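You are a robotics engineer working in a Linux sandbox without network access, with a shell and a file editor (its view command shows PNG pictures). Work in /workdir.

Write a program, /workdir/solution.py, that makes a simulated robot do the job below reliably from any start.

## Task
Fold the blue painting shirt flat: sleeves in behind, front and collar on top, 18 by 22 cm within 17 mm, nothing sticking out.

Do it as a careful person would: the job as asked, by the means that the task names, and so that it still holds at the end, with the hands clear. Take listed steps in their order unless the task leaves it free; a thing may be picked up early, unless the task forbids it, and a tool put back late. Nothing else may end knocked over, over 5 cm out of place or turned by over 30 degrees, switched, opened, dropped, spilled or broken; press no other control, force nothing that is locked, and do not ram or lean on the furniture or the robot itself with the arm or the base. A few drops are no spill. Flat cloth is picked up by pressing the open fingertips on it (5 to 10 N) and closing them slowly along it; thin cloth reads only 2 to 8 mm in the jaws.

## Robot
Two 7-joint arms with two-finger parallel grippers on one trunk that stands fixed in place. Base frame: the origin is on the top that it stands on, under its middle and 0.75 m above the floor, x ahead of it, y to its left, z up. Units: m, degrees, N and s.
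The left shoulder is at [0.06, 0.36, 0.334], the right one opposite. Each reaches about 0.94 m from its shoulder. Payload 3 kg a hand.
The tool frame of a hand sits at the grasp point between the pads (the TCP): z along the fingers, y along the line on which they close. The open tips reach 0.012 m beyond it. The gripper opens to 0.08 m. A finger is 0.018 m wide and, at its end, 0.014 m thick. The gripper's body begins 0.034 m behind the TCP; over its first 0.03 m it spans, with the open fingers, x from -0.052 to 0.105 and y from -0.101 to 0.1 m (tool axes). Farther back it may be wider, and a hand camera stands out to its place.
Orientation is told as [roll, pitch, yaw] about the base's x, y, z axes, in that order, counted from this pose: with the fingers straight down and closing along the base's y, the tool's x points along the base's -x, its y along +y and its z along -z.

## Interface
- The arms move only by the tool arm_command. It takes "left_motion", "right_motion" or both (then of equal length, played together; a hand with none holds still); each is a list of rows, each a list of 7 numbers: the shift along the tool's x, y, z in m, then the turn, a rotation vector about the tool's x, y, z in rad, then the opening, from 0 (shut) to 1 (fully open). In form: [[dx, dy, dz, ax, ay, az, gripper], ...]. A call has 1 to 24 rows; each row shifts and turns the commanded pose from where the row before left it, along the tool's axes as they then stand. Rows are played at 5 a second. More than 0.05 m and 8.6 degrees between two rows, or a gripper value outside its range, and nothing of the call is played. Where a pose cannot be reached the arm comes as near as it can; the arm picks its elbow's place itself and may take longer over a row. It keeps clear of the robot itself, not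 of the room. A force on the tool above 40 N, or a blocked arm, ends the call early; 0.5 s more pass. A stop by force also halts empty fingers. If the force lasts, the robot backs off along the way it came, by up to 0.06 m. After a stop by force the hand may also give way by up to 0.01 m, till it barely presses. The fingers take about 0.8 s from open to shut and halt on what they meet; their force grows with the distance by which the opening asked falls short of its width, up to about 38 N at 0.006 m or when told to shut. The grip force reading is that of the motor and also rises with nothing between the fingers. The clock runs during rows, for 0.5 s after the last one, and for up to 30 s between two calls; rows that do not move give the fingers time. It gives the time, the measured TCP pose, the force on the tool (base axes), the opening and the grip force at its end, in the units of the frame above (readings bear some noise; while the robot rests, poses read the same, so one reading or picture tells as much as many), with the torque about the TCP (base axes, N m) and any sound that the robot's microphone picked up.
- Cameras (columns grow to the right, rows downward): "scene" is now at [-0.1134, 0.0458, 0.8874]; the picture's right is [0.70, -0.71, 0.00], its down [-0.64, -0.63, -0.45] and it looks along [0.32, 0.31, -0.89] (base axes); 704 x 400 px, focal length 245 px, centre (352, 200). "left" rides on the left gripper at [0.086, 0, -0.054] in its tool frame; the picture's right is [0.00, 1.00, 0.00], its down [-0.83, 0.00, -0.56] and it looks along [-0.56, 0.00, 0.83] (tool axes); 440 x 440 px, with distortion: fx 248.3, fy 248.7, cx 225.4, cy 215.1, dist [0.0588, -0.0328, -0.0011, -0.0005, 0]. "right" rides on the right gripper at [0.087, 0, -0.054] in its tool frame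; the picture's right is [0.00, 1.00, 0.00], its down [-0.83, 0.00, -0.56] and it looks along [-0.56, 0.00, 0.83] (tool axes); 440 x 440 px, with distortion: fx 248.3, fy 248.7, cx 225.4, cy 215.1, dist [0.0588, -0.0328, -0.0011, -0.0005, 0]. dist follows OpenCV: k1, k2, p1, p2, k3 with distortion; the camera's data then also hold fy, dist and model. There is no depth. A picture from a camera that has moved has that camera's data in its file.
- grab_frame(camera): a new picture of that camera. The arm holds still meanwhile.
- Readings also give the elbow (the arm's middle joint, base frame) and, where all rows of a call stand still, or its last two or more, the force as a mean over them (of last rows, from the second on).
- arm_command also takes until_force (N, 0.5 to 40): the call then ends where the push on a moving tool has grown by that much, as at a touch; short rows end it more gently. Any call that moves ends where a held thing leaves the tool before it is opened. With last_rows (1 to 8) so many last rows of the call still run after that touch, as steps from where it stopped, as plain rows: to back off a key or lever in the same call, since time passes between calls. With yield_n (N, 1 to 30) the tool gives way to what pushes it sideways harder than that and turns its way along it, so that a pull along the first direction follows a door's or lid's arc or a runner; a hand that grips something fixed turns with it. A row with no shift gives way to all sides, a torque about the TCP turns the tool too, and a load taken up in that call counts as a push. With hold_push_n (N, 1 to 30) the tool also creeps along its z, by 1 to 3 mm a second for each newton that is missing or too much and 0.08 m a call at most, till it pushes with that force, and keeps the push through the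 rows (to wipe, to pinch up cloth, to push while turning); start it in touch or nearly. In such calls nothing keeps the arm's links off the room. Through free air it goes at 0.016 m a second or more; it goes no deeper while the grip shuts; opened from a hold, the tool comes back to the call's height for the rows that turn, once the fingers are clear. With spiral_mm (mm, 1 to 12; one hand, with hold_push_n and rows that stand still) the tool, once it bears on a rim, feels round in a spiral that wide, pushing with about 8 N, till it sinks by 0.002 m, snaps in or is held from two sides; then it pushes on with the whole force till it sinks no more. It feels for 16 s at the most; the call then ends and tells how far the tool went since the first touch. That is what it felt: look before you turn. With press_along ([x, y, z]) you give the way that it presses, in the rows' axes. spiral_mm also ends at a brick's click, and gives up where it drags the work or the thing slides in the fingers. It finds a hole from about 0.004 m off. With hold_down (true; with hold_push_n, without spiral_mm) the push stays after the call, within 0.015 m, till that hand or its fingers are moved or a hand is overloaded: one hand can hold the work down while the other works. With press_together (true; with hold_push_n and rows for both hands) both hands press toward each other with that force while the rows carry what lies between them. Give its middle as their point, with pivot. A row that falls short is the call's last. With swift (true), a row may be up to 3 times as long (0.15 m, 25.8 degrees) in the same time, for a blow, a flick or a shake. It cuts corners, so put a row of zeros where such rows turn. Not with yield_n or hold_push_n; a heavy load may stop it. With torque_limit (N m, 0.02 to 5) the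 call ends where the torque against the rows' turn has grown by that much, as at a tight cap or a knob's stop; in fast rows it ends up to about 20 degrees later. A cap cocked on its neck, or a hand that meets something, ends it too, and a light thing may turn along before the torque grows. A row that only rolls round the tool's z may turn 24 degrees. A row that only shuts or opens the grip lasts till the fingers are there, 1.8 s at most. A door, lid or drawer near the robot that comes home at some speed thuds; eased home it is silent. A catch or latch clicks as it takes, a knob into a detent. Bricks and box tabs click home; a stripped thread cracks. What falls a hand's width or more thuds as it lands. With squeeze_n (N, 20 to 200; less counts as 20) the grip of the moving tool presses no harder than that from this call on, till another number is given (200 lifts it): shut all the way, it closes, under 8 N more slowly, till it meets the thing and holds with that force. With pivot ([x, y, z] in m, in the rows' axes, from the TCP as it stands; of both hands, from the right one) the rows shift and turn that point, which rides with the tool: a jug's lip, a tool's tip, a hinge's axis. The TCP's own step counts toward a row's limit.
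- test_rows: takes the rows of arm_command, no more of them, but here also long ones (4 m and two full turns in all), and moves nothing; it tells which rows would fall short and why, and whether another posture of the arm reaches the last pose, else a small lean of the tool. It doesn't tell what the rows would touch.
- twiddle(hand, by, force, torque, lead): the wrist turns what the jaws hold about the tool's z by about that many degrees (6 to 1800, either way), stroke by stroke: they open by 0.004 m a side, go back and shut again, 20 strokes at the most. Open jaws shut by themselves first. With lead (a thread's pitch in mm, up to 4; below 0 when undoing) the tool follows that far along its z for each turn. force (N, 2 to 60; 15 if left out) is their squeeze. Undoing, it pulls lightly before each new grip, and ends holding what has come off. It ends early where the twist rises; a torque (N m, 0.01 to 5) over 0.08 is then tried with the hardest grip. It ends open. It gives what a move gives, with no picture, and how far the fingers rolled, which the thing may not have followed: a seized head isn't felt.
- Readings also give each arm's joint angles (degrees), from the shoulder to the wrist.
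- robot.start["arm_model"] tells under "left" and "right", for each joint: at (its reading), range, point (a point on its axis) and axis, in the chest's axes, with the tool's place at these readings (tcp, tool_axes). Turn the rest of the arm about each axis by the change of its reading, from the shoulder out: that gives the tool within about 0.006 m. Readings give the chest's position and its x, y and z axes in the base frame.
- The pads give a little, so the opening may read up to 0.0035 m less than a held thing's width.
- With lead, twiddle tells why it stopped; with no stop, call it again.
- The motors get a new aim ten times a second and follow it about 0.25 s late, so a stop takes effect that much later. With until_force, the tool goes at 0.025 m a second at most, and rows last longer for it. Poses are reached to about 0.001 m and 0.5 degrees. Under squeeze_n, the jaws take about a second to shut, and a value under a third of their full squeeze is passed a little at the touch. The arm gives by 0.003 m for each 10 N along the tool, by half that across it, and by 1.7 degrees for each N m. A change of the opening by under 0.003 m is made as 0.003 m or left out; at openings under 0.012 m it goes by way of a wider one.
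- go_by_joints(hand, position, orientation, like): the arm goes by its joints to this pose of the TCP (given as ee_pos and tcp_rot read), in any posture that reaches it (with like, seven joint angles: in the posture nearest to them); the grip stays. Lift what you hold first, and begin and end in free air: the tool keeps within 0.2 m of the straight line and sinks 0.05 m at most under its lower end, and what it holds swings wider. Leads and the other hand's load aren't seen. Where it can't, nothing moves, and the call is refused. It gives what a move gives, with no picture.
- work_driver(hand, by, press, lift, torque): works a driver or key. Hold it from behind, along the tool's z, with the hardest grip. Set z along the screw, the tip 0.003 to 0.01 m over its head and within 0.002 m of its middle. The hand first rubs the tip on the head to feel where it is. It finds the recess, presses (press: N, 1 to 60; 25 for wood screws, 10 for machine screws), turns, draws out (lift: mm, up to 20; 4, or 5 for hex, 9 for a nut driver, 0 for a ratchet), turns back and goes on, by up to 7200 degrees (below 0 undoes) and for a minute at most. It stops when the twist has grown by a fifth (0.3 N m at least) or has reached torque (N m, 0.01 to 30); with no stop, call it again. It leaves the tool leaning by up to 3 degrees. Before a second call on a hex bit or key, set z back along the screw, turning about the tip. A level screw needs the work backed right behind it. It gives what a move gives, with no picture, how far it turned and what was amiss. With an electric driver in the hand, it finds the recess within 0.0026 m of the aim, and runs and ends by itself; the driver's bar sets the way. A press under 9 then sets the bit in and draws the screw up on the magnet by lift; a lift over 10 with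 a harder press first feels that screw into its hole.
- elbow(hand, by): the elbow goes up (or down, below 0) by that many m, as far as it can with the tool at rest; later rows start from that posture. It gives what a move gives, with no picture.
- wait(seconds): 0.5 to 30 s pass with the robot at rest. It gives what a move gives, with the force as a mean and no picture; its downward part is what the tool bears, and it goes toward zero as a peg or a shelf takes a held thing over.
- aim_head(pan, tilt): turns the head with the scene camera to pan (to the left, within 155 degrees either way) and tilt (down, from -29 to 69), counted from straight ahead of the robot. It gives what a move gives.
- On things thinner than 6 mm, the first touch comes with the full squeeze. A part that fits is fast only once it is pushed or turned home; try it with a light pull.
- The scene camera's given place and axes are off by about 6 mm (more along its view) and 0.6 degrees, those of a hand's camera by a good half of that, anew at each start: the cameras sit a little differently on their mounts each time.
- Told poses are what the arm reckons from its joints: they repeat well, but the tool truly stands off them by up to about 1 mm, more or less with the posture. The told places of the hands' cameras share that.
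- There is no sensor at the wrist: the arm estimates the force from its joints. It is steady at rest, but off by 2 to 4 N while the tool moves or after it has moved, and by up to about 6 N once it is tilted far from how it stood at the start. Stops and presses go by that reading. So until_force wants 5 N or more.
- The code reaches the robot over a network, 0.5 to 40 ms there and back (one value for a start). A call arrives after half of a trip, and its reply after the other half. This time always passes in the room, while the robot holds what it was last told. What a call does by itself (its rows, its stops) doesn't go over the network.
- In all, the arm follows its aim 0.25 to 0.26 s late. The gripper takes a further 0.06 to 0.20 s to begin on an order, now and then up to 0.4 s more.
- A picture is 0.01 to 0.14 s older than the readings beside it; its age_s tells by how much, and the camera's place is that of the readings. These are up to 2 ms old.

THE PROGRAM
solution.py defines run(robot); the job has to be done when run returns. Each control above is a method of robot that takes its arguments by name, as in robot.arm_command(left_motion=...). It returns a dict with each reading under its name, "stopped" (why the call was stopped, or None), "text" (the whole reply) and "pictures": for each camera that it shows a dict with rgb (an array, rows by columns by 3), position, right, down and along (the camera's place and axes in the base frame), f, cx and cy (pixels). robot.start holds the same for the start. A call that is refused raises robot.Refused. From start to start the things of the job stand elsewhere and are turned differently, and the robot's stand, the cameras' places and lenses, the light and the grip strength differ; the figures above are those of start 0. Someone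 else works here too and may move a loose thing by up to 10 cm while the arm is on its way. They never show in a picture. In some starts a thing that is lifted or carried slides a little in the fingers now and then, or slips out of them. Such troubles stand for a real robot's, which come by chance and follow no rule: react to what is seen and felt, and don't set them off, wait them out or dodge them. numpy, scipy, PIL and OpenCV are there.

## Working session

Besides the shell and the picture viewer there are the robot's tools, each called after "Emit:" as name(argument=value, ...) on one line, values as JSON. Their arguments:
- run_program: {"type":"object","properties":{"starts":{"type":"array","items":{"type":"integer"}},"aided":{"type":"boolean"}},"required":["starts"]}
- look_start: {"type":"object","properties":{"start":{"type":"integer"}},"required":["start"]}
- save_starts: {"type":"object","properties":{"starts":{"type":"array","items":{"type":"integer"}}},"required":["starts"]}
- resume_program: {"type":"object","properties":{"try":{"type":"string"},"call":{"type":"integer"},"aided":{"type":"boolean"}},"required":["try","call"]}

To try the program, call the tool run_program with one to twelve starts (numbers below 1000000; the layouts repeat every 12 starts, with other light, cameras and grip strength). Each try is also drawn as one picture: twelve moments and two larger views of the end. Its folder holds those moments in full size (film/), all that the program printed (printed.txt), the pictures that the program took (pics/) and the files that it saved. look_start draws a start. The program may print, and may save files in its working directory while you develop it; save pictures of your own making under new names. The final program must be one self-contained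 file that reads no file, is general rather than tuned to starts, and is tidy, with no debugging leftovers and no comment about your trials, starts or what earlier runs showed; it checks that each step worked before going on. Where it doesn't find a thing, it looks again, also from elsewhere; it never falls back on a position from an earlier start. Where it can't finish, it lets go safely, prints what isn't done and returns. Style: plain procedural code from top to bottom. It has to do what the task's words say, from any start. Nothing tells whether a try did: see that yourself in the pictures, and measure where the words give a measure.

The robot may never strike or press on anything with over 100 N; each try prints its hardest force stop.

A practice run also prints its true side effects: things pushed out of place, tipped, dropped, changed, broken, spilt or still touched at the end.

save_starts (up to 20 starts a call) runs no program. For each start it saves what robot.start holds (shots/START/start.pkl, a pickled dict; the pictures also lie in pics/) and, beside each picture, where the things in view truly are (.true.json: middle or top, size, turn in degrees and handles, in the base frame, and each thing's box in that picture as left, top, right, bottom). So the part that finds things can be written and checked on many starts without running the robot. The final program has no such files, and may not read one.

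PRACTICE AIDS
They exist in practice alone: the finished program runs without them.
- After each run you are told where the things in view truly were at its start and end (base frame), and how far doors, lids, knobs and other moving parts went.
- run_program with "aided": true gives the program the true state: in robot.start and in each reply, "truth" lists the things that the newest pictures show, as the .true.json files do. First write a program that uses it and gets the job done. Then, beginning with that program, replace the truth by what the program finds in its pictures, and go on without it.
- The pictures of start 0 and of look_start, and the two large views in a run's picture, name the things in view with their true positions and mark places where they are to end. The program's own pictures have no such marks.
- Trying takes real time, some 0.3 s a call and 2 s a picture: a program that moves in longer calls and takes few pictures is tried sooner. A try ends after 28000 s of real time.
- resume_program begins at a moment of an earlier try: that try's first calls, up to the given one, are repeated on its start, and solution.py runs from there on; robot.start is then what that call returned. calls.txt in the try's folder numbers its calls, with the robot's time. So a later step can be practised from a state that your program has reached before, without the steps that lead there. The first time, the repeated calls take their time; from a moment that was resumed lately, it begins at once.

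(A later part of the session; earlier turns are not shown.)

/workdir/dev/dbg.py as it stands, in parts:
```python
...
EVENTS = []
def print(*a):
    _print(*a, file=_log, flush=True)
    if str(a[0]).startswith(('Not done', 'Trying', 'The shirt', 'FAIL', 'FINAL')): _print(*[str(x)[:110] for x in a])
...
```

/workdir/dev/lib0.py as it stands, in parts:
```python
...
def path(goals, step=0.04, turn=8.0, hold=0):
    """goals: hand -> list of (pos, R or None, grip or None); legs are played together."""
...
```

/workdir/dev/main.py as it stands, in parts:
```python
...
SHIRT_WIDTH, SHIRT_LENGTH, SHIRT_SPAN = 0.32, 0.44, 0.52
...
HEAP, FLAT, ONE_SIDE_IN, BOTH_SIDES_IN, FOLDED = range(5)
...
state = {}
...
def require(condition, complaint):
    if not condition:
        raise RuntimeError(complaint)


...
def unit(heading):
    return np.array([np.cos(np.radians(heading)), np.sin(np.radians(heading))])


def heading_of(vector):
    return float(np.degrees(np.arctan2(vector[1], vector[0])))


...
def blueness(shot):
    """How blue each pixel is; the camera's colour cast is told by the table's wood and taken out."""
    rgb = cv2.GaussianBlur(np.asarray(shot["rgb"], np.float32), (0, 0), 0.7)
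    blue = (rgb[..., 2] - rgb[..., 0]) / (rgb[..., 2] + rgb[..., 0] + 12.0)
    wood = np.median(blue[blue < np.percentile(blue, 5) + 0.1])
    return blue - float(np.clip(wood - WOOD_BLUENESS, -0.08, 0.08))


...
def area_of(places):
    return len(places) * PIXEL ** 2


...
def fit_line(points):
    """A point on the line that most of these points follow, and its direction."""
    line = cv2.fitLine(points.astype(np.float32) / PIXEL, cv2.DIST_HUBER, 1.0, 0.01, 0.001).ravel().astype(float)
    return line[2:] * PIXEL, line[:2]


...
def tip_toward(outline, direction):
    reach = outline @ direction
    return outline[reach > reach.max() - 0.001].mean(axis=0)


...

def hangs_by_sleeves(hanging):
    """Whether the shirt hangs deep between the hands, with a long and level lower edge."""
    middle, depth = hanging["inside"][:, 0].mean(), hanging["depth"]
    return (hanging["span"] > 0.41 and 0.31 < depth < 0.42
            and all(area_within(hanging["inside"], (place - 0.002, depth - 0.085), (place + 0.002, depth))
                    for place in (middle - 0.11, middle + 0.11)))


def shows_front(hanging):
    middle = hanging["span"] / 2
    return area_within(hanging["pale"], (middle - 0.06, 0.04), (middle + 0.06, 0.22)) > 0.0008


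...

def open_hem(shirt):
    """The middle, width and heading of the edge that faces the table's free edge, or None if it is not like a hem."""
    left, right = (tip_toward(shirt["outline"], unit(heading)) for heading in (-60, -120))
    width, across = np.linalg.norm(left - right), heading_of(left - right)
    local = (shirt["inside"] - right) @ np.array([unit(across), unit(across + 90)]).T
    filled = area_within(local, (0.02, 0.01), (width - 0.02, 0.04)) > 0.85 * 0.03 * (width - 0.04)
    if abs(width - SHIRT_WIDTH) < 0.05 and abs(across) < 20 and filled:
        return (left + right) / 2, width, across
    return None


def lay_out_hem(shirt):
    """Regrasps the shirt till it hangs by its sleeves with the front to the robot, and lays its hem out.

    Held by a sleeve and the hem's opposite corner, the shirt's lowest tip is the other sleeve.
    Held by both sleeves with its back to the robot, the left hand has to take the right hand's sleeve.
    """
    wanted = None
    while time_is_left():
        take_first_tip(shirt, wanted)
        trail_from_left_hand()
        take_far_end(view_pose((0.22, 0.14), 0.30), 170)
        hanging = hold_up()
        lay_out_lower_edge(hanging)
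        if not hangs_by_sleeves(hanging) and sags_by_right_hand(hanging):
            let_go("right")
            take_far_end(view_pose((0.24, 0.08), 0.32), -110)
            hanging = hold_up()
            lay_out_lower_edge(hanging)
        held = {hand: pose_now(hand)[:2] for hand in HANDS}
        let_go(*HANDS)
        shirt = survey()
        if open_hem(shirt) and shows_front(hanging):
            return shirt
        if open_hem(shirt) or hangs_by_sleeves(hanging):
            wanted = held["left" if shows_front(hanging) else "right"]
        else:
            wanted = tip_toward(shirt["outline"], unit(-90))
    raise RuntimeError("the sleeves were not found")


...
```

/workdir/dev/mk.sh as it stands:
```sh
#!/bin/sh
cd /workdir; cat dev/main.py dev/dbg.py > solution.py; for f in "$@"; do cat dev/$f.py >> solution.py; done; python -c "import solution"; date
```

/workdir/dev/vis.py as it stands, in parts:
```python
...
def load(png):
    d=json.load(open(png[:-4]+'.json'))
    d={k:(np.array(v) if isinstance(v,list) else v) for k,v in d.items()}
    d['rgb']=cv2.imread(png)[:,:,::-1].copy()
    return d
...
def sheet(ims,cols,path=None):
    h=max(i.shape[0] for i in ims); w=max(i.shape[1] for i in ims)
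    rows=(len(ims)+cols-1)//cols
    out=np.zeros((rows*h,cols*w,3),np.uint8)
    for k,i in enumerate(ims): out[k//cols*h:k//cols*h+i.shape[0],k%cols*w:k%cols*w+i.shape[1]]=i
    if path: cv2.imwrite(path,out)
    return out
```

View /workdir/pics/m0.png

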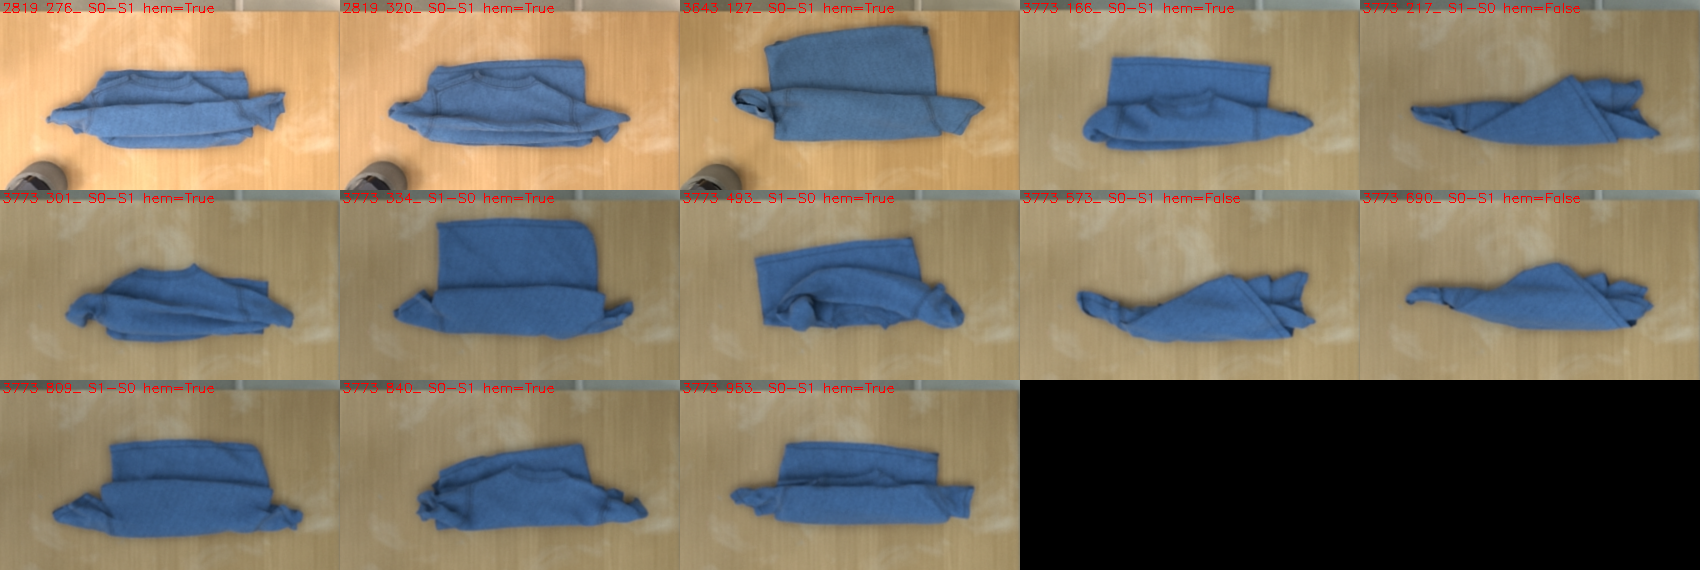

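```bash
cd /workdir; cat > dev/hang3.py <<'E'
import sys,pickle; sys.path.insert(0,'/workdir/dev')
import numpy as np,cv2, main as M
D=pickle.load(open('/tmp/hang.pkl','rb'))
def w(h,d):
    x=h['inside'][np.abs(h['inside'][:,1]-d)<0.002,0]
    return np.ptp(x) if len(x) else 0
nom=[]
for o in sorted(D,key=lambda o:o['lab']):
    h=o['hang']; d=h['depth']
    F=[h['span'],d,w(h,0.3*d),w(h,0.5*d),w(h,0.6*d),w(h,0.75*d),w(h,0.85*d),w(h,0.5*d)-w(h,0.75*d),M.tip_toward(h['outline'],M.unit(90))[0]/h['span'], h['inside'][h['inside'][:,1]>0.7*d,0].mean()/h['span'],M.area_of(h['pale'])*100]
    if o['lab']=='S1-S0' and M.shows_front(h) and M.hangs_by_sleeves(h): nom.append(F); continue
    print(o['lab'],o['run'][1:3]+o['run'][9:],o['p'].split('/')[-1][:4],' '.join('%6.3f'%x for x in F),int(M.hangs_by_sleeves(h)),int(M.shows_front(h)))
print(np.round(np.percentile(nom,[0,5,50,95,100],axis=0),3))
E
python dev/hang3.py
```

```text
H0-N 3345 116_  0.505  0.256  0.459  0.408  0.387  0.143  0.090  0.265  0.620  0.594  1.479 0 1
H0-S0 2819 115_  0.502  0.339  0.382  0.312  0.225  0.187  0.143  0.125  0.604  0.560  1.392 0 0
H0-S0 2819 140_  0.494  0.350  0.392  0.316  0.239  0.196  0.150  0.120  0.645  0.585  1.453 0 0
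H0-S0 2819 226_  0.508  0.298  0.409  0.304  0.237  0.187  0.132  0.117  0.564  0.498  1.180 0 0
H0-S0 2819 243_  0.508  0.338  0.428  0.344  0.301  0.217  0.157  0.127  0.639  0.564  1.785 0 0
H0-S0 3773 113_  0.507  0.326  0.396  0.326  0.292  0.259  0.228  0.067  0.665  0.584  1.922 1 0
H0-S0 3773 251_  0.507  0.335  0.399  0.332  0.299  0.254  0.197  0.078  0.654  0.544  1.433 1 0
H0-S0 3773 605_  0.508  0.314  0.409  0.328  0.283  0.251  0.220  0.077  0.642  0.538  1.688 1 0
H1-N 2819 427_  0.499  0.282  0.457  0.369  0.283  0.117  0.067  0.252  0.591  0.569  0.907 0 0
H1-S1 2819 411_  0.507  0.304  0.436  0.321  0.280  0.109  0.066  0.212  0.581  0.557  0.999 0 0
H1-S1 3345 079_  0.483  0.357  0.379  0.297  0.256  0.204  0.150  0.093  0.540  0.491  1.922 0 1
H1-S1 3773 756_  0.486  0.334  0.428  0.284  0.260  0.233  0.221  0.051  0.656  0.578  2.207 0 1
H1-S1 3773 922_  0.508  0.263  0.466  0.350  0.276  0.225  0.148  0.125  0.593  0.497  0.596 0 0
H1-S1 3773 1048  0.507  0.249  0.394  0.313  0.285  0.228  0.207  0.085  0.551  0.525  0.997 0 0
N-H0 2819 192_  0.507  0.302  0.449  0.408  0.386  0.341  0.318  0.067  0.332  0.533  1.837 0 0
N-H0 3773 1079  0.508  0.307  0.449  0.413  0.391  0.366  0.073  0.047  0.320  0.513  1.726 0 0
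N-H0 3773 1095  0.507  0.290  0.446  0.417  0.400  0.375  0.354  0.042  0.299  0.539  1.404 0 0
S0-H0 2819 175_  0.507  0.261  0.429  0.335  0.286  0.261  0.239  0.074  0.580  0.543  1.171 0 0
S0-H0 3546 136_  0.475  0.359  0.389  0.327  0.286  0.239  0.190  0.088  0.301  0.427  2.508 0 1
S0-H0 3643 109_  0.508  0.266  0.481  0.346  0.337  0.260  0.214  0.086  0.111  0.303  1.655 0 1
S0-H0 3773 148_  0.508  0.290  0.420  0.323  0.275  0.232  0.163  0.091  0.337  0.482  1.326 0 0
S0-H0 3773 284_  0.507  0.260  0.402  0.336  0.307  0.257  0.231  0.079  0.339  0.540  2.442 0 1
S0-H0 3773 382_  0.506  0.317  0.334  0.274  0.246  0.238  0.224  0.036  0.497  0.505  2.696 1 1
S0-H0 3773 414_  0.508  0.321  0.385  0.324  0.291  0.305  0.249  0.019  0.288  0.518  2.262 1 1
S0-H0 3773 446_  0.507  0.308  0.409  0.319  0.247  0.233  0.173  0.086  0.329  0.463  2.547 0 1
S0-H0 3773 525_  0.508  0.325  0.370  0.308  0.282  0.307  0.256  0.001  0.520  0.529  2.573 1 1
S0-H0 3773 557_  0.501  0.224  0.441  0.418  0.399  0.326  0.241  0.092  0.439  0.345  1.290 0 1
S0-H0 3773 674_  0.483  0.226  0.454  0.429  0.359  0.330  0.238  0.099  0.063  0.350  1.216 0 1
S0-S1 2819 276_  0.504  0.350  0.333  0.321  0.316  0.306  0.300  0.015  0.752  0.502  2.400 1 0
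S0-S1 2819 320_  0.500  0.339  0.328  0.318  0.316  0.311  0.306  0.007  0.773  0.531  2.330 1 0
S0-S1 3546 118_  0.488  0.286  0.391  0.300  0.296  0.287  0.285  0.013  0.142  0.417  2.307 0 0
S0-S1 3643 127_  0.506  0.298  0.288  0.207  0.171  0.112  0.090  0.095  0.127  0.166  1.582 0 1
S0-S1 3773 166_  0.485  0.344  0.372  0.319  0.314  0.307  0.305  0.012  0.772  0.520  2.220 1 0
S0-S1 3773 301_  0.465  0.382  0.324  0.321  0.318  0.316  0.264  0.005  0.776  0.516  2.466 1 0
S0-S1 3773 366_  0.507  0.306  0.328  0.318  0.310  0.302  0.299  0.016  0.410  0.549  2.108 0 0
S0-S1 3773 573_  0.508  0.261  0.332  0.221  0.173  0.093  0.060  0.128  0.130  0.164  1.228 0 1
S0-S1 3773 690_  0.508  0.233  0.352  0.239  0.190  0.106  0.069  0.133  0.147  0.187  1.141 0 1
S0-S1 3773 840_  0.457  0.374  0.366  0.319  0.315  0.308  0.301  0.011  0.257  0.530  2.572 1 0
S0-S1 3773 953_  0.498  0.337  0.382  0.317  0.312  0.304  0.304  0.013  0.744  0.483  1.987 1 0
S1-H1 2813 052_  0.507  0.232  0.468  0.364  0.324  0.285  0.249  0.079  0.423  0.401  0.698 0 0
S1-H1 2819 363_  0.488  0.274  0.440  0.387  0.329  0.305  0.182  0.082  0.340  0.368  0.945 0 0
S1-H1 2819 379_  0.461  0.293  0.364  0.312  0.326  0.292  0.219  0.020  0.342  0.377  1.270 0 0
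S1-H1 3326 052_  0.507  0.229  0.457  0.370  0.328  0.292  0.248  0.078  0.354  0.429  0.637 0 0
S1-H1 3328 082_  0.508  0.293  0.414  0.371  0.310  0.203  0.054  0.168  0.446  0.407  0.879 0 0
S1-H1 3339 039_  0.493  0.271  0.444  0.360  0.277  0.226  0.064  0.134  0.437  0.382  0.607 0 0
S1-H1 3345 039_  0.507  0.294  0.408  0.334  0.295  0.271  0.240  0.063  0.292  0.482  1.130 0 0
S1-H1 3546 059_  0.485  0.277  0.418  0.364  0.329  0.223  0.086  0.141  0.487  0.413  0.838 0 0
S1-H1 3653 065_  0.470  0.294  0.438  0.375  0.299  0.244  0.083  0.131  0.448  0.381  0.832 0 0
S1-H1 3773 200_  0.481  0.245  0.442  0.413  0.402  0.321  0.248  0.092  0.187  0.351  0.676 0 0
S1-H1 3773 984_  0.509  0.335  0.398  0.325  0.291  0.249  0.163  0.076  0.381  0.465  1.507 0 0
S1-H1 3773 1001  0.507  0.319  0.390  0.323  0.293  0.254  0.184  0.069  0.248  0.441  1.611 1 0
S1-H1 3773 1157  0.504  0.267  0.455  0.398  0.324  0.295  0.163  0.103  0.153  0.326  0.630 0 0
S1-S0 3773 217_  0.507  0.249  0.322  0.232  0.205  0.136  0.085  0.096  0.179  0.201  1.093 0 1
S1-S0 3773 334_  0.508  0.282  0.388  0.303  0.298  0.294  0.293  0.009  0.713  0.485  2.038 0 0
S1-S0 3773 493_  0.400  0.330  0.311  0.307  0.306  0.308  0.305 -0.001  1.020  0.666  1.388 0 0
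S1-S0 3773 809_  0.506  0.332  0.321  0.312  0.309  0.299  0.288  0.013  0.697  0.443  2.684 1 0
[[0.428 0.319 0.325 0.315 0.309 0.295 0.288 0.004 0.127 0.409 2.372]
 [0.49  0.325 0.327 0.317 0.312 0.303 0.293 0.011 0.202 0.434 2.486]
 [0.508 0.358 0.333 0.325 0.32  0.31  0.302 0.015 0.266 0.487 2.693]
 [0.509 0.378 0.381 0.332 0.33  0.319 0.312 0.019 0.741 0.521 3.005]
 [0.509 0.398 0.398 0.336 0.332 0.322 0.314 0.022 0.819 0.544 3.335]]
```

```bash
cd /workdir; cp dev/main.py dev/main_037.py; python - <<'E'
s=open('dev/main.py').read()
old=s[s.index('def hangs_by_sleeves'):s.index('def shows_front')]
new='''def hangs_by_sleeves(hanging):
    """Whether the lower half of the hanging shirt is as wide as its body, from top to bottom."""
    inside = hanging["inside"]
    rows = (inside[np.abs(inside[:, 1] - share * hanging["depth"]) < 0.002, 0] for share in (0.5, 0.65, 0.82))
    return all(len(row) and -0.04 < np.ptp(row) - SHIRT_WIDTH < 0.03 for row in rows)


'''
s=s.replace(old,new)
old=s[s.index('def open_hem'):s.index('def lay_out_hem')]
new='''def open_hem(shirt):
    """The middle, width and heading of the edge that faces the table's free edge, or None if it is not like a hem."""
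    offsets = shirt["outline"] - shirt["inside"].mean(axis=0)
    edge = shirt["outline"][(offsets[:, 1] < 0) & (np.abs(offsets[:, 0]) < 0.11)]
    if len(edge) < 100:
        return None
    point, along = fit_line(edge)
    across = heading_of(along * np.sign(along[0]))
    local = (shirt["inside"] - point) @ np.array([unit(across), unit(across + 90)]).T
    band = np.sort(local[np.abs(local[:, 1] - 0.015) < 0.002, 0])
    unbroken = max(np.split(band, np.flatnonzero(np.diff(band) > 0.004) + 1), key=len)
    if len(unbroken) == 0 or abs(np.ptp(unbroken) - SHIRT_WIDTH) > 0.04 or abs(across) > 20:
        return None
    return point + (unbroken[0] + unbroken[-1]) / 2 * unit(across), np.ptp(unbroken), across


'''
s=s.replace(old,new)
old=s[s.index('        if open_hem(shirt) and shows_front(hanging):'):s.index('    raise RuntimeError("the sleeves were not found")')]
new='''        if not hangs_by_sleeves(hanging):
            wanted = tip_toward(shirt["outline"], unit(-90))
        elif shows_front(hanging) and open_hem(shirt):
            return shirt
        else:
            wanted = held["left" if shows_front(hanging) else "right"]
'''
s=s.replace(old,new)
open('dev/main.py','w').write(s)
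E
cat > dev/hang4.py <<'E'
import sys,pickle; sys.path.insert(0,'/workdir/dev')
import numpy as np,cv2, main as M, main_037 as O
D=pickle.load(open('/tmp/hang.pkl','rb'))
R=[]
for o in sorted(D,key=lambda o:o['lab']):
    h=o['hang']; S=o['lab'] in('S1-S0','S0-S1'); n=o['run'][1:3]+o['run'][9:]+' '+o['p'].split('/')[-1][:4]
    if M.hangs_by_sleeves(h)!=S: print('class',o['lab'],n,M.hangs_by_sleeves(h))
    if o['table'] and M.hangs_by_sleeves(h):
        t={k:(v.astype(float) if isinstance(v,np.ndarray) else v) for k,v in o['table'].items()}
        a,b=M.open_hem(t),O.open_hem(t)
        if not a or not b: print('hem',o['lab'],n,a,b); continue
        d=[*(a[0]-b[0]),a[1]-b[1],a[2]-b[2],a[1]]; R.append(d)
        if np.abs(d[:3]).max()>0.009: print('diff',o['lab'],n,np.round(d,3))
print(len(R)); print(np.round(np.percentile(R,[0,5,50,95,100],axis=0),4))
E
python dev/hang4.py
```

```text
diff S0-S1 2819 276_ [ 0.042 -0.023 -0.065  6.315  0.29 ]
diff S0-S1 2819 320_ [ 0.003 -0.005  0.017 -0.114  0.299]
class S0-S1 3643 127_ False
diff S0-S1 3773 301_ [-0.043 -0.031 -0.081 -8.635  0.286]
class S0-S1 3773 573_ False
class S0-S1 3773 690_ False
diff S0-S1 3773 840_ [-1.00e-03 -1.00e-02  4.00e-03 -2.91e+00  2.84e-01]
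diff S0-S1 3773 953_ [-0.    -0.01   0.005 -0.29   0.302]
diff S1-S0 2411 039_ [ 0.002 -0.003  0.01   0.911  0.308]
diff S1-S0 245 039_ [-0.001 -0.006  0.013  0.072  0.311]
diff S1-S0 2818 039_ [ 0.002 -0.006  0.01   1.189  0.305]
diff S1-S0 2822 039_ [ 0.    -0.005  0.01   1.391  0.301]
diff S1-S0 3230 039_ [-1.000e-03 -6.000e-03  1.000e-02  1.966e+00  3.010e-01]
diff S1-S0 3231 039_ [ 0.    -0.006  0.009  0.946  0.294]
diff S1-S0 3232 039_ [-0.    -0.004  0.011  2.309  0.304]
diff S1-S0 3233 039_ [-1.000e-03 -5.000e-03  1.000e-02  2.431e+00  2.950e-01]
diff S1-S0 3328 102_ [ 0.002 -0.013  0.008  0.592  0.299]
diff S1-S0 3339 060_ [-0.    -0.004  0.015  0.889  0.301]
diff S1-S0 3526 039_ [ 0.002 -0.007  0.013  1.524  0.31 ]
diff S1-S0 3533 039_ [-0.003 -0.004  0.013 -0.178  0.3  ]
hem S1-S0 3546 080_ None None
diff S1-S0 3547 039_ [-0.001 -0.005  0.01  -0.676  0.313]
diff S1-S0 3633 039_ [-0.002 -0.006  0.009  0.503  0.298]
diff S1-S0 3650 039_ [ 0.001 -0.005  0.011  0.938  0.286]
diff S1-S0 3768 039_ [ 0.    -0.006  0.01   0.37   0.303]
diff S1-S0 3772 039_ [-0.002 -0.005  0.011  0.06   0.304]
diff S1-S0 3773 039_ [ 0.029 -0.023 -0.054  6.275  0.304]
class S1-S0 3773 217_ False
diff S1-S0 3773 334_ [-0.004 -0.008  0.012 -0.131  0.298]
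diff S1-S0 3773 809_ [-0.002 -0.009  0.011  0.253  0.292]
diff S1-S0 3773 1173 [-0.003 -0.004  0.012  0.059  0.316]
87
[[-4.2800e-02 -3.1400e-02 -8.1300e-02 -8.6351e+00  2.8440e-01]
 [-2.6000e-03 -1.0000e-02  3.9000e-03 -5.7360e-01  2.9140e-01]
 [-5.0000e-04 -5.7000e-03  7.0000e-03  8.4840e-01  3.0410e-01]
 [ 2.0000e-03 -3.3000e-03  1.2300e-02  2.5556e+00  3.1420e-01]
 [ 4.2500e-02 -2.0000e-03  1.6700e-02  6.3150e+00  3.1570e-01]]
```

```bash
cd /workdir; python - <<'E'
s=open('dev/main.py').read()
old=s[s.index('def open_hem'):s.index('def lay_out_hem')]
new='''def front_strip(shirt):
    """The longest unbroken strip of cloth along the side that faces the table's free edge; a sleeve beside it is left out."""
    offsets = shirt["outline"] - shirt["inside"].mean(axis=0)
    point, along = fit_line(shirt["outline"][(offsets[:, 1] < 0) & (np.abs(offsets[:, 0]) < 0.11)])
    across = heading_of(along * np.sign(along[0]))
    strip = shirt["inside"][(shirt["inside"] - point) @ unit(across + 90) < 0.02]
    strip = strip[np.argsort(strip[:, 0])]
    return max(np.split(strip, np.flatnonzero(np.diff(strip[:, 0]) > 0.004) + 1), key=len)


def open_hem(shirt):
    """The middle, width and heading of the edge that faces the table's free edge, or None if it is not like a hem."""
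    left, right = (tip_toward(front_strip(shirt), unit(heading)) for heading in (-60, -120))
    width, across = np.linalg.norm(left - right), heading_of(left - right)
    if -0.05 < width - SHIRT_WIDTH < 0.02 and abs(across) < 20:
        return (left + right) / 2, width, across
    return None


'''
s=s.replace(old,new)
open('dev/main.py','w').write(s)
E
python dev/hang4.py; awk 'length>120{print FILENAME": "FNR": "length}' dev/main.py
```

```text
hem S0-S1 2819 276_ None (array([0.28941666, 0.14454167]), np.float64(0.35461321704913445), -6.734221538171715)
class S0-S1 3643 127_ False
diff S0-S1 3773 301_ [-0.041 -0.019 -0.083 -6.607  0.284]
class S0-S1 3773 573_ False
class S0-S1 3773 690_ False
hem S1-S0 3546 080_ None None
diff S1-S0 3773 039_ [ 0.03  -0.017 -0.062  5.62   0.296]
class S1-S0 3773 217_ False
86
[[-4.1000e-02 -1.9300e-02 -8.2900e-02 -6.6065e+00  2.7490e-01]
 [-1.0000e-04  0.0000e+00 -2.0000e-04 -2.7900e-02  2.8450e-01]
 [ 0.0000e+00  1.0000e-04  1.0000e-04  6.7000e-03  2.9730e-01]
 [ 1.0000e-04  2.0000e-04  3.0000e-04  3.0400e-02  3.0760e-01]
 [ 3.0100e-02  2.0000e-04  3.0000e-04  5.6199e+00  3.1010e-01]]
dev/main.py: 589: 126
```

```bash
cd /workdir; python - <<'E'
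s=open('dev/main.py').read()
s=s.replace('''    """The longest unbroken strip of cloth along the side that faces the table's free edge; a sleeve beside it is left out."""''','''    """The longest unbroken strip of cloth along the side toward the free edge, without a sleeve that lies by it."""''')
s=s.replace('''    """A point on the line that most of these points follow, and its direction."""
''','''    """A point on the line that most of these points follow, and its direction."""
    require(len(points) > 1, "an edge is not to be seen")
''')
s=s.replace("0.32), -110)","0.32), -105)")
open('dev/main.py','w').write(s)
E
cat > dev/force.py <<'E'
TIME_LIMIT = 900
_stage2 = stage_reached
def stage_reached(aim, shirt):
    r = _stage2(aim, shirt)
    if 'k' not in state:
        state['k'] = int(np.asarray(state['robot'].start['pictures']['scene']['rgb']).sum()) % 4 + 1
    if r == state['k'] and state['reading']['clock'] < 500:
        state['k'] = state['k'] % 4 + 1
        EVENTS.append('FORCED'); print('PLAN forced restart')
        return HEAP
    return r
E
awk 'length>120{print FILENAME": "FNR": "length}' dev/main.py; dev/mk.sh force
```

```text
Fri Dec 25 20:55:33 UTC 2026
```

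Emit:
run_program(starts=[77,78,79,80,81,82,83,84,85,86,87,88], aided=true)

```text
start 77: the program ran to its end; ended at 757 s after 331 calls; force stops 0; side effects: none; picture: runs/038_start77/film.png
truly, at the start (base frame, m): blue painting shirt middle [0.22, 0.077, 0.022], its own corners (two of the hem, then the upper outer ends) [[0.237, 0.13, 0.003], [0.221, 0.07, 0.002], [0.152, 0.095, 0.001], [0.334, 0.032, 0.002]], the middle of its top edge [0.215, 0.02, 0.002], 22% lying open
truly, at the end (base frame, m): blue painting shirt middle [0.479, -0.105, 0.014], its own corners (two of the hem, then the upper outer ends) [[0.581, -0.159, 0.01], [0.538, -0.201, 0.018], [0.45, -0.141, 0.008], [0.521, -0.066, 0.015]], the middle of its top edge [0.545, -0.174, 0.016], 27% lying open
Trying again: the near side could not be picked up
The shirt is folded.
FINAL 0 Sf 1 2 3 FORCED df d df df d miss d Sf 1 2 miss 2 3 4 [0.184 0.229] 0.04

start 78: the program ran to its end; ended at 921 s after 431 calls; force stops 0; side effects: none; picture: runs/038_start78/film.png
truly, at the start (base frame, m): blue painting shirt middle [0.241, 0.11, 0.022], its own corners (two of the hem, then the upper outer ends) [[0.254, 0.164, 0.003], [0.243, 0.103, 0.002], [0.172, 0.122, 0.001], [0.359, 0.074, 0.002]], the middle of its top edge [0.241, 0.052, 0.002], 22% lying open
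truly, at the end (base frame, m): blue painting shirt middle [0.374, -0.013, 0.016], its own corners (two of the hem, then the upper outer ends) [[0.554, -0.07, 0.002], [0.361, 0.155, 0.002], [0.218, 0.092, 0.007], [0.478, -0.167, 0.016]], the middle of its top edge [0.387, 0.042, 0.008], 41% lying open
Trying again: a move was stopped: stopped in row 6 (left hand): the held thing left the tool; the commanded pose is now the 
Trying again: the shirt's far end could not be picked up
Trying again: the sleeves were not found
Not done: the shirt is not folded as asked.
FINAL 0 Sf 1 2 3 FORCED d d d S S S 0 S miss miss miss 0 df miss d S 0 [0.18 0.45] 0.069

start 79: the program ran to its end; ended at 817 s after 352 calls; force stops 1, the hardest at 40 N; side effects: none; picture: runs/038_start79/film.png
truly, at the start (base frame, m): blue painting shirt middle [0.217, 0.022, 0.022], its own corners (two of the hem, then the upper outer ends) [[0.254, 0.064, 0.003], [0.216, 0.015, 0.002], [0.162, 0.066, 0.001], [0.303, -0.066, 0.002]], the middle of its top edge [0.189, -0.028, 0.002], 22% lying open
truly, at the end (base frame, m): blue painting shirt middle [0.431, -0.138, 0.014], its own corners (two of the hem, then the upper outer ends) [[0.541, -0.193, 0.02], [0.494, -0.243, 0.029], [0.394, -0.171, 0.009], [0.448, -0.049, 0.015]], the middle of its top edge [0.506, -0.195, 0.017], 27% lying open
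The shirt is folded.
FINAL 0 Sf 1 2 3 4 FORCED of d df Sf 0 d d Sf 1 2 3 4 [0.183 0.219] 0.038

start 80: the program ran to its end; ended at 8 s after 8 calls; force stops 0; side effects: none; picture: runs/038_start80/film.png
truly, at the start (base frame, m): blue painting shirt middle [0.251, 0.102, 0.022], its own corners (two of the hem, then the upper outer ends) [[0.247, 0.157, 0.003], [0.255, 0.096, 0.002], [0.181, 0.093, 0.001], [0.374, 0.102, 0.002]], the middle of its top edge [0.267, 0.046, 0.002], 22% lying open
truly, at the end (base frame, m): blue painting shirt middle [0.251, 0.102, 0.022], its own corners (two of the hem, then the upper outer ends) [[0.247, 0.157, 0.003], [0.255, 0.096, 0.002], [0.181, 0.093, 0.001], [0.374, 0.102, 0.002]], the middle of its top edge [0.267, 0.046, 0.002], 22% lying open
Not done: the shirt is not folded as asked; the table's corner is not to be seen
FINAL  0 0.065

start 81: the program ran to its end; ended at 742 s after 308 calls; force stops 0; side effects: none; picture: runs/038_start81/film.png
truly, at the start (base frame, m): blue painting shirt middle [0.31, 0.127, 0.022], its own corners (two of the hem, then the upper outer ends) [[0.321, 0.181, 0.003], [0.312, 0.12, 0.002], [0.24, 0.138, 0.001], [0.428, 0.094, 0.002]], the middle of its top edge [0.311, 0.069, 0.002], 22% lying open
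truly, at the end (base frame, m): blue painting shirt middle [0.493, -0.068, 0.015], its own corners (two of the hem, then the upper outer ends) [[0.606, -0.112, 0.029], [0.564, -0.177, 0.022], [0.436, -0.07, 0.008], [0.529, -0.043, 0.012]], the middle of its top edge [0.544, -0.132, 0.007], 27% lying open
Trying again: the near side could not be picked up
The shirt is folded.
FINAL 0 d Sf 1 FORCED d Sf 1 2 FORCED d d Sf 1 2 miss 2 3 4 [0.182 0.221] 0.049

start 82: the program ran to its end; ended at 932 s after 406 calls; force stops 0; side effects: none; picture: runs/038_start82/film.png
truly, at the start (base frame, m): blue painting shirt middle [0.246, 0.092, 0.022], its own corners (two of the hem, then the upper outer ends) [[0.274, 0.14, 0.003], [0.246, 0.085, 0.002], [0.184, 0.125, 0.001], [0.347, 0.022, 0.002]], the middle of its top edge [0.228, 0.037, 0.002], 22% lying open
truly, at the end (base frame, m): blue painting shirt middle [0.37, -0.032, 0.017], its own corners (two of the hem, then the upper outer ends) [[0.493, -0.108, 0.002], [0.336, 0.119, 0.002], [0.214, 0.155, 0.012], [0.528, -0.179, 0.001]], the middle of its top edge [0.351, -0.006, 0.018], 35% lying open
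Trying again: a move was stopped: stopped in row 10 (left hand): the held thing left the tool; the commanded pose is now the
Trying again: a move was stopped: stopped in row 1 (right hand): the arm was blocked (forearm on something outside); the com
Trying again: the shirt slipped out of the fingers
Trying again: the sleeves were not found
Not done: the shirt is not folded as asked.
FINAL 0 Sf 1 2 FORCED d of 0 d S df 0 df S 0 d df d S 0 0 0.05

start 83: the program ran to its end; ended at 577 s after 303 calls; force stops 0; side effects: smock is still touched; picture: runs/038_start83/film.png
truly, at the start (base frame, m): blue painting shirt middle [0.302, 0.081, 0.022], its own corners (two of the hem, then the upper outer ends) [[0.314, 0.135, 0.003], [0.304, 0.074, 0.002], [0.233, 0.092, 0.001], [0.42, 0.047, 0.002]], the middle of its top edge [0.302, 0.023, 0.002], 22% lying open
truly, at the end (base frame, m): blue painting shirt middle [0.349, 0.004, 0.015], its own corners (two of the hem, then the upper outer ends) [[0.228, 0.179, 0.015], [0.486, 0.062, 0.005], [0.521, -0.185, 0.004], [0.244, 0.123, 0.028]], the middle of its top edge [0.384, 0.025, 0.006], 36% lying open
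d out of the fingers
Trying again: a hand fell short of its aim
Trying again: a hand fell short of its aim
Trying again: a hand fell short of its aim
Trying again: a hand fell short of its aim
Trying again: a hand fell short of its aim
Trying again: a hand fell short of its aim
Trying again: a hand fell short of its aim
Trying again: a hand fell short of its aim
Trying again: a hand fell short of its aim
Trying again: a hand fell short of its aim
Trying again: a hand fell short of its aim
Trying again: a hand fell short of its aim
Trying again: a hand fell short of its aim
Trying again: a hand fell short of its aim
Trying again: a hand fell short of its aim
Trying again: a hand fell short of its aim
Trying again: a hand fell short of its aim
Trying again: a hand fell short of its aim
Trying again: a hand fell short of its aim
Trying again: a hand fell short of its aim
Trying again: a hand fell short of its aim
Trying again: a hand fell short of its aim
Trying again: a hand fell short of its aim
Trying again: a hand fell short of its aim
Trying again: a hand fell short of its aim
Trying again: a hand fell short of its aim
Trying again: a hand fell short of its aim
Trying again: a hand fell short of its aim
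Trying again: a hand fell short of its aim
Trying again: a hand fell short of its aim
Trying again: a hand fell short of its aim
Trying again: a hand fell short of its aim
Trying again: a hand fell short of its aim
Trying again: a hand fell short of its aim
Trying again: a hand fell short of its aim
Trying again: a hand fell short of its aim
Trying again: a hand fell short of its aim
Trying again: a hand fell short of its aim
Trying again: a hand fell short of its aim
Trying again: a hand fell short of its aim
Trying again: a hand fell short of its aim
Trying again: a hand fell short of its aim
Trying again: a hand fell short of its aim
Trying again: a hand fell short of its aim
Trying again: a hand fell short of its aim
Trying again: a hand fell short of its aim
Trying again: a hand fell short of its aim
Trying again: a hand fell short of its aim
Trying again: a hand fell short of its aim
Trying again: a hand fell short of its aim
Trying again: a hand fell short of its aim
Trying again: a hand fell short of its aim
Trying again: a hand fell short of its aim
Trying again: a hand fell short of its aim
Trying again: a hand fell short of its aim
Not done: the shirt is not folded as asked.
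FINAL 0 Sf 1 2 3 4 FORCED miss o miss miss 0 S df [0.179 0.211] 0.068

start 84: the program ran to its end; ended at 967 s after 406 calls; force stops 0; side effects: none; picture: runs/038_start84/film.png
truly, at the start (base frame, m): blue painting shirt middle [0.295, 0.14, 0.022], its own corners (two of the hem, then the upper outer ends) [[0.301, 0.196, 0.003], [0.298, 0.134, 0.002], [0.225, 0.143, 0.001], [0.416, 0.12, 0.002]], the middle of its top edge [0.302, 0.083, 0.002], 22% lying open
truly, at the end (base frame, m): blue painting shirt middle [0.34, -0.005, 0.018], its own corners (two of the hem, then the upper outer ends) [[0.271, 0.138, 0.002], [0.473, -0.06, 0.002], [0.495, -0.184, 0.013], [0.179, 0.146, 0.01]], the middle of its top edge [0.368, 0.03, 0.011], 30% lying open
Trying again: a move was stopped: stopped in row 4 (left hand): the arm was blocked (arm near the robot's body); the command
Trying again: the shoulders could not be picked up
Trying again: the shoulders could not be picked up
Trying again: the sleeves were not found
Not done: the shirt is not folded as asked.
FINAL 0 Sf 1 FORCED d S d Sf Sf 1 2 3 3 miss 3 miss 3 0 o miss d d Sf 0 [0.178 0.205] 0.051

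start 85: the program ran to its end; ended at 922 s after 399 calls; force stops 0; side effects: none; picture: runs/038_start85/film.png
truly, at the start (base frame, m): blue painting shirt middle [0.315, 0.122, 0.022], its own corners (two of the hem, then the upper outer ends) [[0.333, 0.174, 0.003], [0.317, 0.115, 0.002], [0.248, 0.14, 0.001], [0.429, 0.075, 0.002]], the middle of its top edge [0.31, 0.064, 0.002], 22% lying open
truly, at the end (base frame, m): blue painting shirt middle [0.505, -0.064, 0.015], its own corners (two of the hem, then the upper outer ends) [[0.62, -0.116, 0.018], [0.58, -0.139, 0.011], [0.444, -0.121, 0.008], [0.509, -0.024, 0.011]], the middle of its top edge [0.567, -0.129, 0.022], 25% lying open
Trying again: a hand fell short of its aim
Trying again: the shirt's far end could not be picked up
Trying again: a hand fell short of its aim
Trying again: a hand fell short of its aim
Trying again: the shoulders could not be picked up
The shirt is folded.
FINAL 0 Sf 1 2 FORCED d d S miss miss miss 0 d Sf 0 S Sf 1 2 3 miss 3 4 [0.187 0.22 ] 0.042

start 86: the program ran to its end; ended at 761 s after 322 calls; force stops 4, the hardest at 40 N; side effects: none; picture: runs/038_start86/film.png
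truly, at the start (base frame, m): blue painting shirt middle [0.251, 0.139, 0.022], its own corners (two of the hem, then the upper outer ends) [[0.287, 0.182, 0.003], [0.25, 0.132, 0.002], [0.195, 0.181, 0.001], [0.339, 0.054, 0.002]], the middle of its top edge [0.224, 0.088, 0.002], 22% lying open
truly, at the end (base frame, m): blue painting shirt middle [0.51, -0.048, 0.014], its own corners (two of the hem, then the upper outer ends) [[0.613, -0.111, 0.012], [0.574, -0.129, 0.013], [0.486, -0.084, 0.008], [0.569, 0.006, 0.012]], the middle of its top edge [0.571, -0.12, 0.017], 26% lying open
The shirt is folded.
FINAL 0 Sf 1 2 FORCED d Sf 1 2 3 FORCED df df d Sf 1 2 3 4 [0.182 0.211] 0.037

start 87: the program ran to its end; ended at 948 s after 448 calls; force stops 0; side effects: none; picture: runs/038_start87/film.png
truly, at the start (base frame, m): blue painting shirt middle [0.298, 0.084, 0.022], its own corners (two of the hem, then the upper outer ends) [[0.317, 0.136, 0.003], [0.3, 0.077, 0.002], [0.231, 0.103, 0.001], [0.411, 0.035, 0.002]], the middle of its top edge [0.292, 0.026, 0.002], 22% lying open
truly, at the end (base frame, m): blue painting shirt middle [0.316, -0.061, 0.017], its own corners (two of the hem, then the upper outer ends) [[0.463, -0.132, 0.002], [0.282, 0.071, 0.002], [0.184, 0.052, 0.012], [0.478, -0.216, 0.004]], the middle of its top edge [0.327, -0.012, 0.008], 32% lying open
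Trying again: the shirt's far end could not be picked up
Trying again: the shirt's far end could not be picked up
Trying again: the sleeves were not found
Not done: the shirt is not folded as asked.
FINAL 0 Sf 1 2 3 FORCED d d miss miss miss d o S miss miss miss 0 miss miss miss miss 0 S S df S 0 [0.174 0.442] 0.062

start 88: the program ran to its end; ended at 898 s after 407 calls; force stops 2, the hardest at 40 N; side effects: none; picture: runs/038_start88/film.png
truly, at the start (base frame, m): blue painting shirt middle [0.165, 0.003, 0.022], its own corners (two of the hem, then the upper outer ends) [[0.175, 0.058, 0.003], [0.167, -0.004, 0.002], [0.095, 0.013, 0.001], [0.284, -0.028, 0.002]], the middle of its top edge [0.166, -0.055, 0.002], 22% lying open
truly, at the end (base frame, m): blue painting shirt middle [0.429, -0.126, 0.014], its own corners (two of the hem, then the upper outer ends) [[0.533, -0.165, 0.021], [0.468, -0.266, 0.019], [0.368, -0.145, 0.009], [0.48, -0.066, 0.011]], the middle of its top edge [0.48, -0.191, 0.022], 27% lying open
Trying again: the shirt's far end could not be picked up
solution.py:495: RuntimeWarning: Mean of empty slice.
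  outward = normalised(tip - inside[np.linalg.norm(inside - tip, axis=1) < 0.035].mean(axis=0))
  ret = um.true_divide(
Trying again: a tip of the shirt is out of reach
Trying again: the shoulders could not be picked up
The shirt is folded.
FINAL 0 Sf 1 FORCED d Sf 1 2 FORCED d miss Sf miss miss miss 0 0 d Sf 1 2 3 miss 3 4 [0.188 0.226] 0.042
```

```bash
cd /workdir; ls runs/038_start80/pics; python - <<'E'
import sys; sys.path.insert(0,'dev')
from vis import *
import main as M, glob
ims=[]
for f in sorted(glob.glob('runs/038_start80/pics/*scene.png'))[1:3]:
    s=load(f); b=M.blueness(s); im=cv2.imread(f); ims.append(im)
    v=np.zeros_like(im); v[b<-0.15]=(0,255,255); v[b>0.17]=(255,0,0); ims.append(v)
    rgb=cv2.GaussianBlur(s['rgb'].astype(np.float32),(0,0),0.7); raw=(rgb[...,2]-rgb[...,0])/(rgb[...,2]+rgb[...,0]+12)
    print(np.percentile(raw,[1,5,10,25,50,75,95]).round(3), (raw-b).mean())
sheet(ims,2,'pics/m0.png')
E
```

```text
000_left.json
000_left.png
000_right.json
000_right.png
000_scene.json
000_scene.png
003_scene.json
003_scene.png
005_scene.json
005_scene.png
007_scene.json
007_scene.png
[-0.458 -0.443 -0.429 -0.267 -0.236 -0.214 -0.11 ] -0.07999999
[-0.451 -0.434 -0.416 -0.26  -0.232 -0.215 -0.1  ] -0.07999999
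```

View /workdir/pics/m0.png

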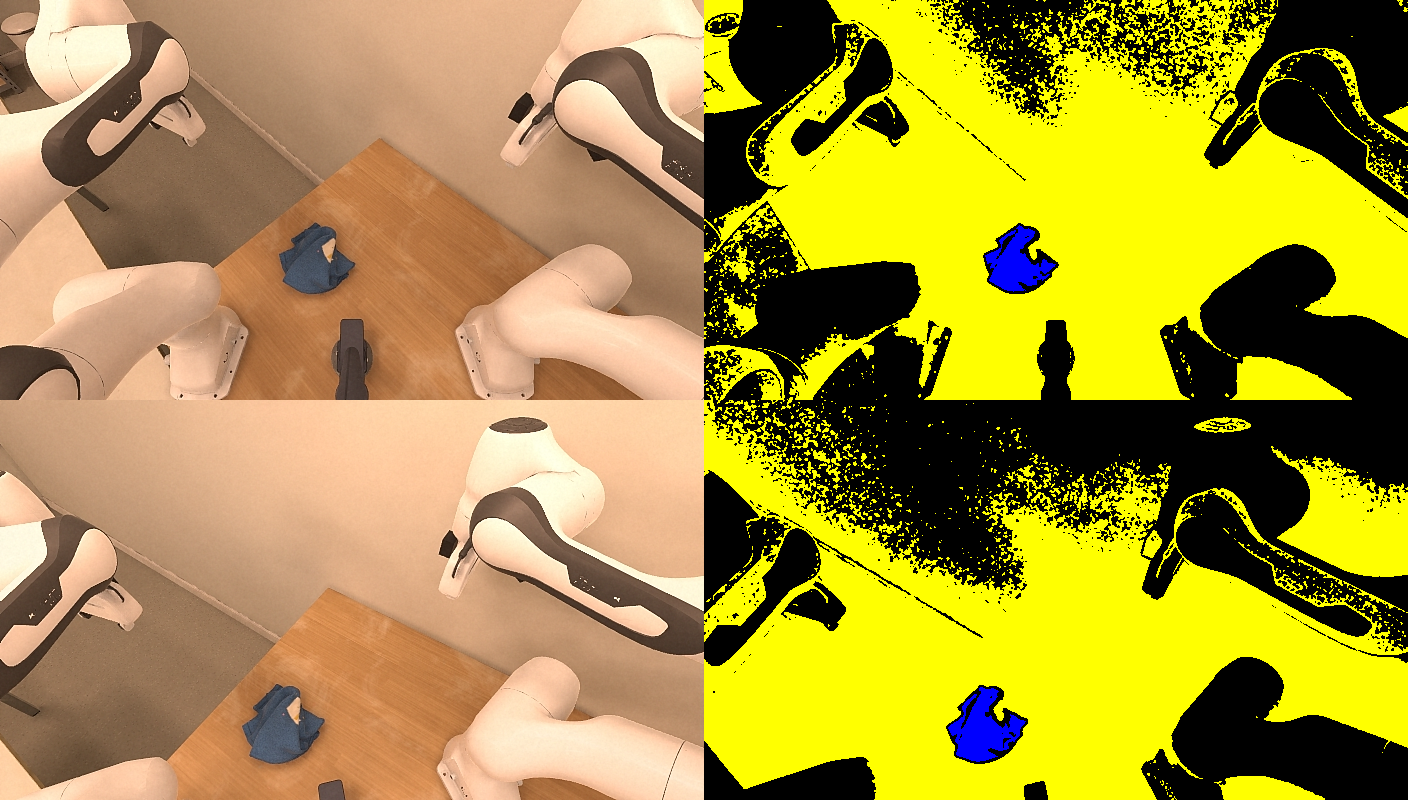

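Emit:
save_starts(starts=[1000,1001,1002,1003,1004,1005,1006,1007,1008,1009,1010,1011,1012,1013,1014,1015,1016,1017,1018,1019])

```text
shots/1000: start.pkl, pics/000_scene.true.json, pics/000_right.true.json, pics/000_left.true.json
shots/1001: start.pkl, pics/000_scene.true.json, pics/000_right.true.json, pics/000_left.true.json
shots/1002: start.pkl, pics/000_scene.true.json, pics/000_right.true.json, pics/000_left.true.json
shots/1003: start.pkl, pics/000_scene.true.json, pics/000_right.true.json, pics/000_left.true.json
shots/1004: start.pkl, pics/000_scene.true.json, pics/000_right.true.json, pics/000_left.true.json
shots/1005: start.pkl, pics/000_scene.true.json, pics/000_right.true.json, pics/000_left.true.json
shots/1006: start.pkl, pics/000_scene.true.json, pics/000_right.true.json, pics/000_left.true.json
shots/1007: start.pkl, pics/000_scene.true.json, pics/000_right.true.json, pics/000_left.true.json
shots/1008: start.pkl, pics/000_scene.true.json, pics/000_right.true.json, pics/000_left.true.json
shots/1009: start.pkl, pics/000_scene.true.json, pics/000_right.true.json, pics/000_left.true.json
shots/1010: start.pkl, pics/000_scene.true.json, pics/000_right.true.json, pics/000_left.true.json
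shots/1011: start.pkl, pics/000_scene.true.json, pics/000_right.true.json, pics/000_left.true.json
shots/1012: start.pkl, pics/000_scene.true.json, pics/000_right.true.json, pics/000_left.true.json
shots/1013: start.pkl, pics/000_scene.true.json, pics/000_right.true.json, pics/000_left.true.json
shots/1014: start.pkl, pics/000_scene.true.json, pics/000_right.true.json, pics/000_left.true.json
shots/1015: start.pkl, pics/000_scene.true.json, pics/000_right.true.json, pics/000_left.true.json
shots/1016: start.pkl, pics/000_scene.true.json, pics/000_right.true.json, pics/000_left.true.json
shots/1017: start.pkl, pics/000_scene.true.json, pics/000_right.true.json, pics/000_left.true.json
shots/1018: start.pkl, pics/000_scene.true.json, pics/000_right.true.json, pics/000_left.true.json
shots/1019: start.pkl, pics/000_scene.true.json, pics/000_right.true.json, pics/000_left.true.json
```

Emit:
save_starts(starts=[1020,1021,1022,1023,1024,1025,1026,1027,1028,1029,1030,1031,1032,1033,1034,1035,1036,1037,1038,1039])

```text
shots/1020: start.pkl, pics/000_scene.true.json, pics/000_right.true.json, pics/000_left.true.json
shots/1021: start.pkl, pics/000_scene.true.json, pics/000_right.true.json, pics/000_left.true.json
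shots/1022: start.pkl, pics/000_scene.true.json, pics/000_right.true.json, pics/000_left.true.json
shots/1023: start.pkl, pics/000_scene.true.json, pics/000_right.true.json, pics/000_left.true.json
shots/1024: start.pkl, pics/000_scene.true.json, pics/000_right.true.json, pics/000_left.true.json
shots/1025: start.pkl, pics/000_scene.true.json, pics/000_right.true.json, pics/000_left.true.json
shots/1026: start.pkl, pics/000_scene.true.json, pics/000_right.true.json, pics/000_left.true.json
shots/1027: start.pkl, pics/000_scene.true.json, pics/000_right.true.json, pics/000_left.true.json
shots/1028: start.pkl, pics/000_scene.true.json, pics/000_right.true.json, pics/000_left.true.json
shots/1029: start.pkl, pics/000_scene.true.json, pics/000_right.true.json, pics/000_left.true.json
shots/1030: start.pkl, pics/000_scene.true.json, pics/000_right.true.json, pics/000_left.true.json
shots/1031: start.pkl, pics/000_scene.true.json, pics/000_right.true.json, pics/000_left.true.json
shots/1032: start.pkl, pics/000_scene.true.json, pics/000_right.true.json, pics/000_left.true.json
shots/1033: start.pkl, pics/000_scene.true.json, pics/000_right.true.json, pics/000_left.true.json
shots/1034: start.pkl, pics/000_scene.true.json, pics/000_right.true.json, pics/000_left.true.json
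shots/1035: start.pkl, pics/000_scene.true.json, pics/000_right.true.json, pics/000_left.true.json
shots/1036: start.pkl, pics/000_scene.true.json, pics/000_right.true.json, pics/000_left.true.json
shots/1037: start.pkl, pics/000_scene.true.json, pics/000_right.true.json, pics/000_left.true.json
shots/1038: start.pkl, pics/000_scene.true.json, pics/000_right.true.json, pics/000_left.true.json
shots/1039: start.pkl, pics/000_scene.true.json, pics/000_right.true.json, pics/000_left.true.json
```

Emit:
save_starts(starts=[1040,1041,1042,1043,1044,1045,1046,1047,1048,1049,1050,1051,1052,1053,1054,1055,1056,1057,1058,1059])

```text
shots/1040: start.pkl, pics/000_scene.true.json, pics/000_right.true.json, pics/000_left.true.json
shots/1041: start.pkl, pics/000_scene.true.json, pics/000_right.true.json, pics/000_left.true.json
shots/1042: start.pkl, pics/000_scene.true.json, pics/000_right.true.json, pics/000_left.true.json
shots/1043: start.pkl, pics/000_scene.true.json, pics/000_right.true.json, pics/000_left.true.json
shots/1044: start.pkl, pics/000_scene.true.json, pics/000_right.true.json, pics/000_left.true.json
shots/1045: start.pkl, pics/000_scene.true.json, pics/000_right.true.json, pics/000_left.true.json
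shots/1046: start.pkl, pics/000_scene.true.json, pics/000_right.true.json, pics/000_left.true.json
shots/1047: start.pkl, pics/000_scene.true.json, pics/000_right.true.json, pics/000_left.true.json
shots/1048: start.pkl, pics/000_scene.true.json, pics/000_right.true.json, pics/000_left.true.json
shots/1049: start.pkl, pics/000_scene.true.json, pics/000_right.true.json, pics/000_left.true.json
shots/1050: start.pkl, pics/000_scene.true.json, pics/000_right.true.json, pics/000_left.true.json
shots/1051: start.pkl, pics/000_scene.true.json, pics/000_right.true.json, pics/000_left.true.json
shots/1052: start.pkl, pics/000_scene.true.json, pics/000_right.true.json, pics/000_left.true.json
shots/1053: start.pkl, pics/000_scene.true.json, pics/000_right.true.json, pics/000_left.true.json
shots/1054: start.pkl, pics/000_scene.true.json, pics/000_right.true.json, pics/000_left.true.json
shots/1055: start.pkl, pics/000_scene.true.json, pics/000_right.true.json, pics/000_left.true.json
shots/1056: start.pkl, pics/000_scene.true.json, pics/000_right.true.json, pics/000_left.true.json
shots/1057: start.pkl, pics/000_scene.true.json, pics/000_right.true.json, pics/000_left.true.json
shots/1058: start.pkl, pics/000_scene.true.json, pics/000_right.true.json, pics/000_left.true.json
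shots/1059: start.pkl, pics/000_scene.true.json, pics/000_right.true.json, pics/000_left.true.json
```

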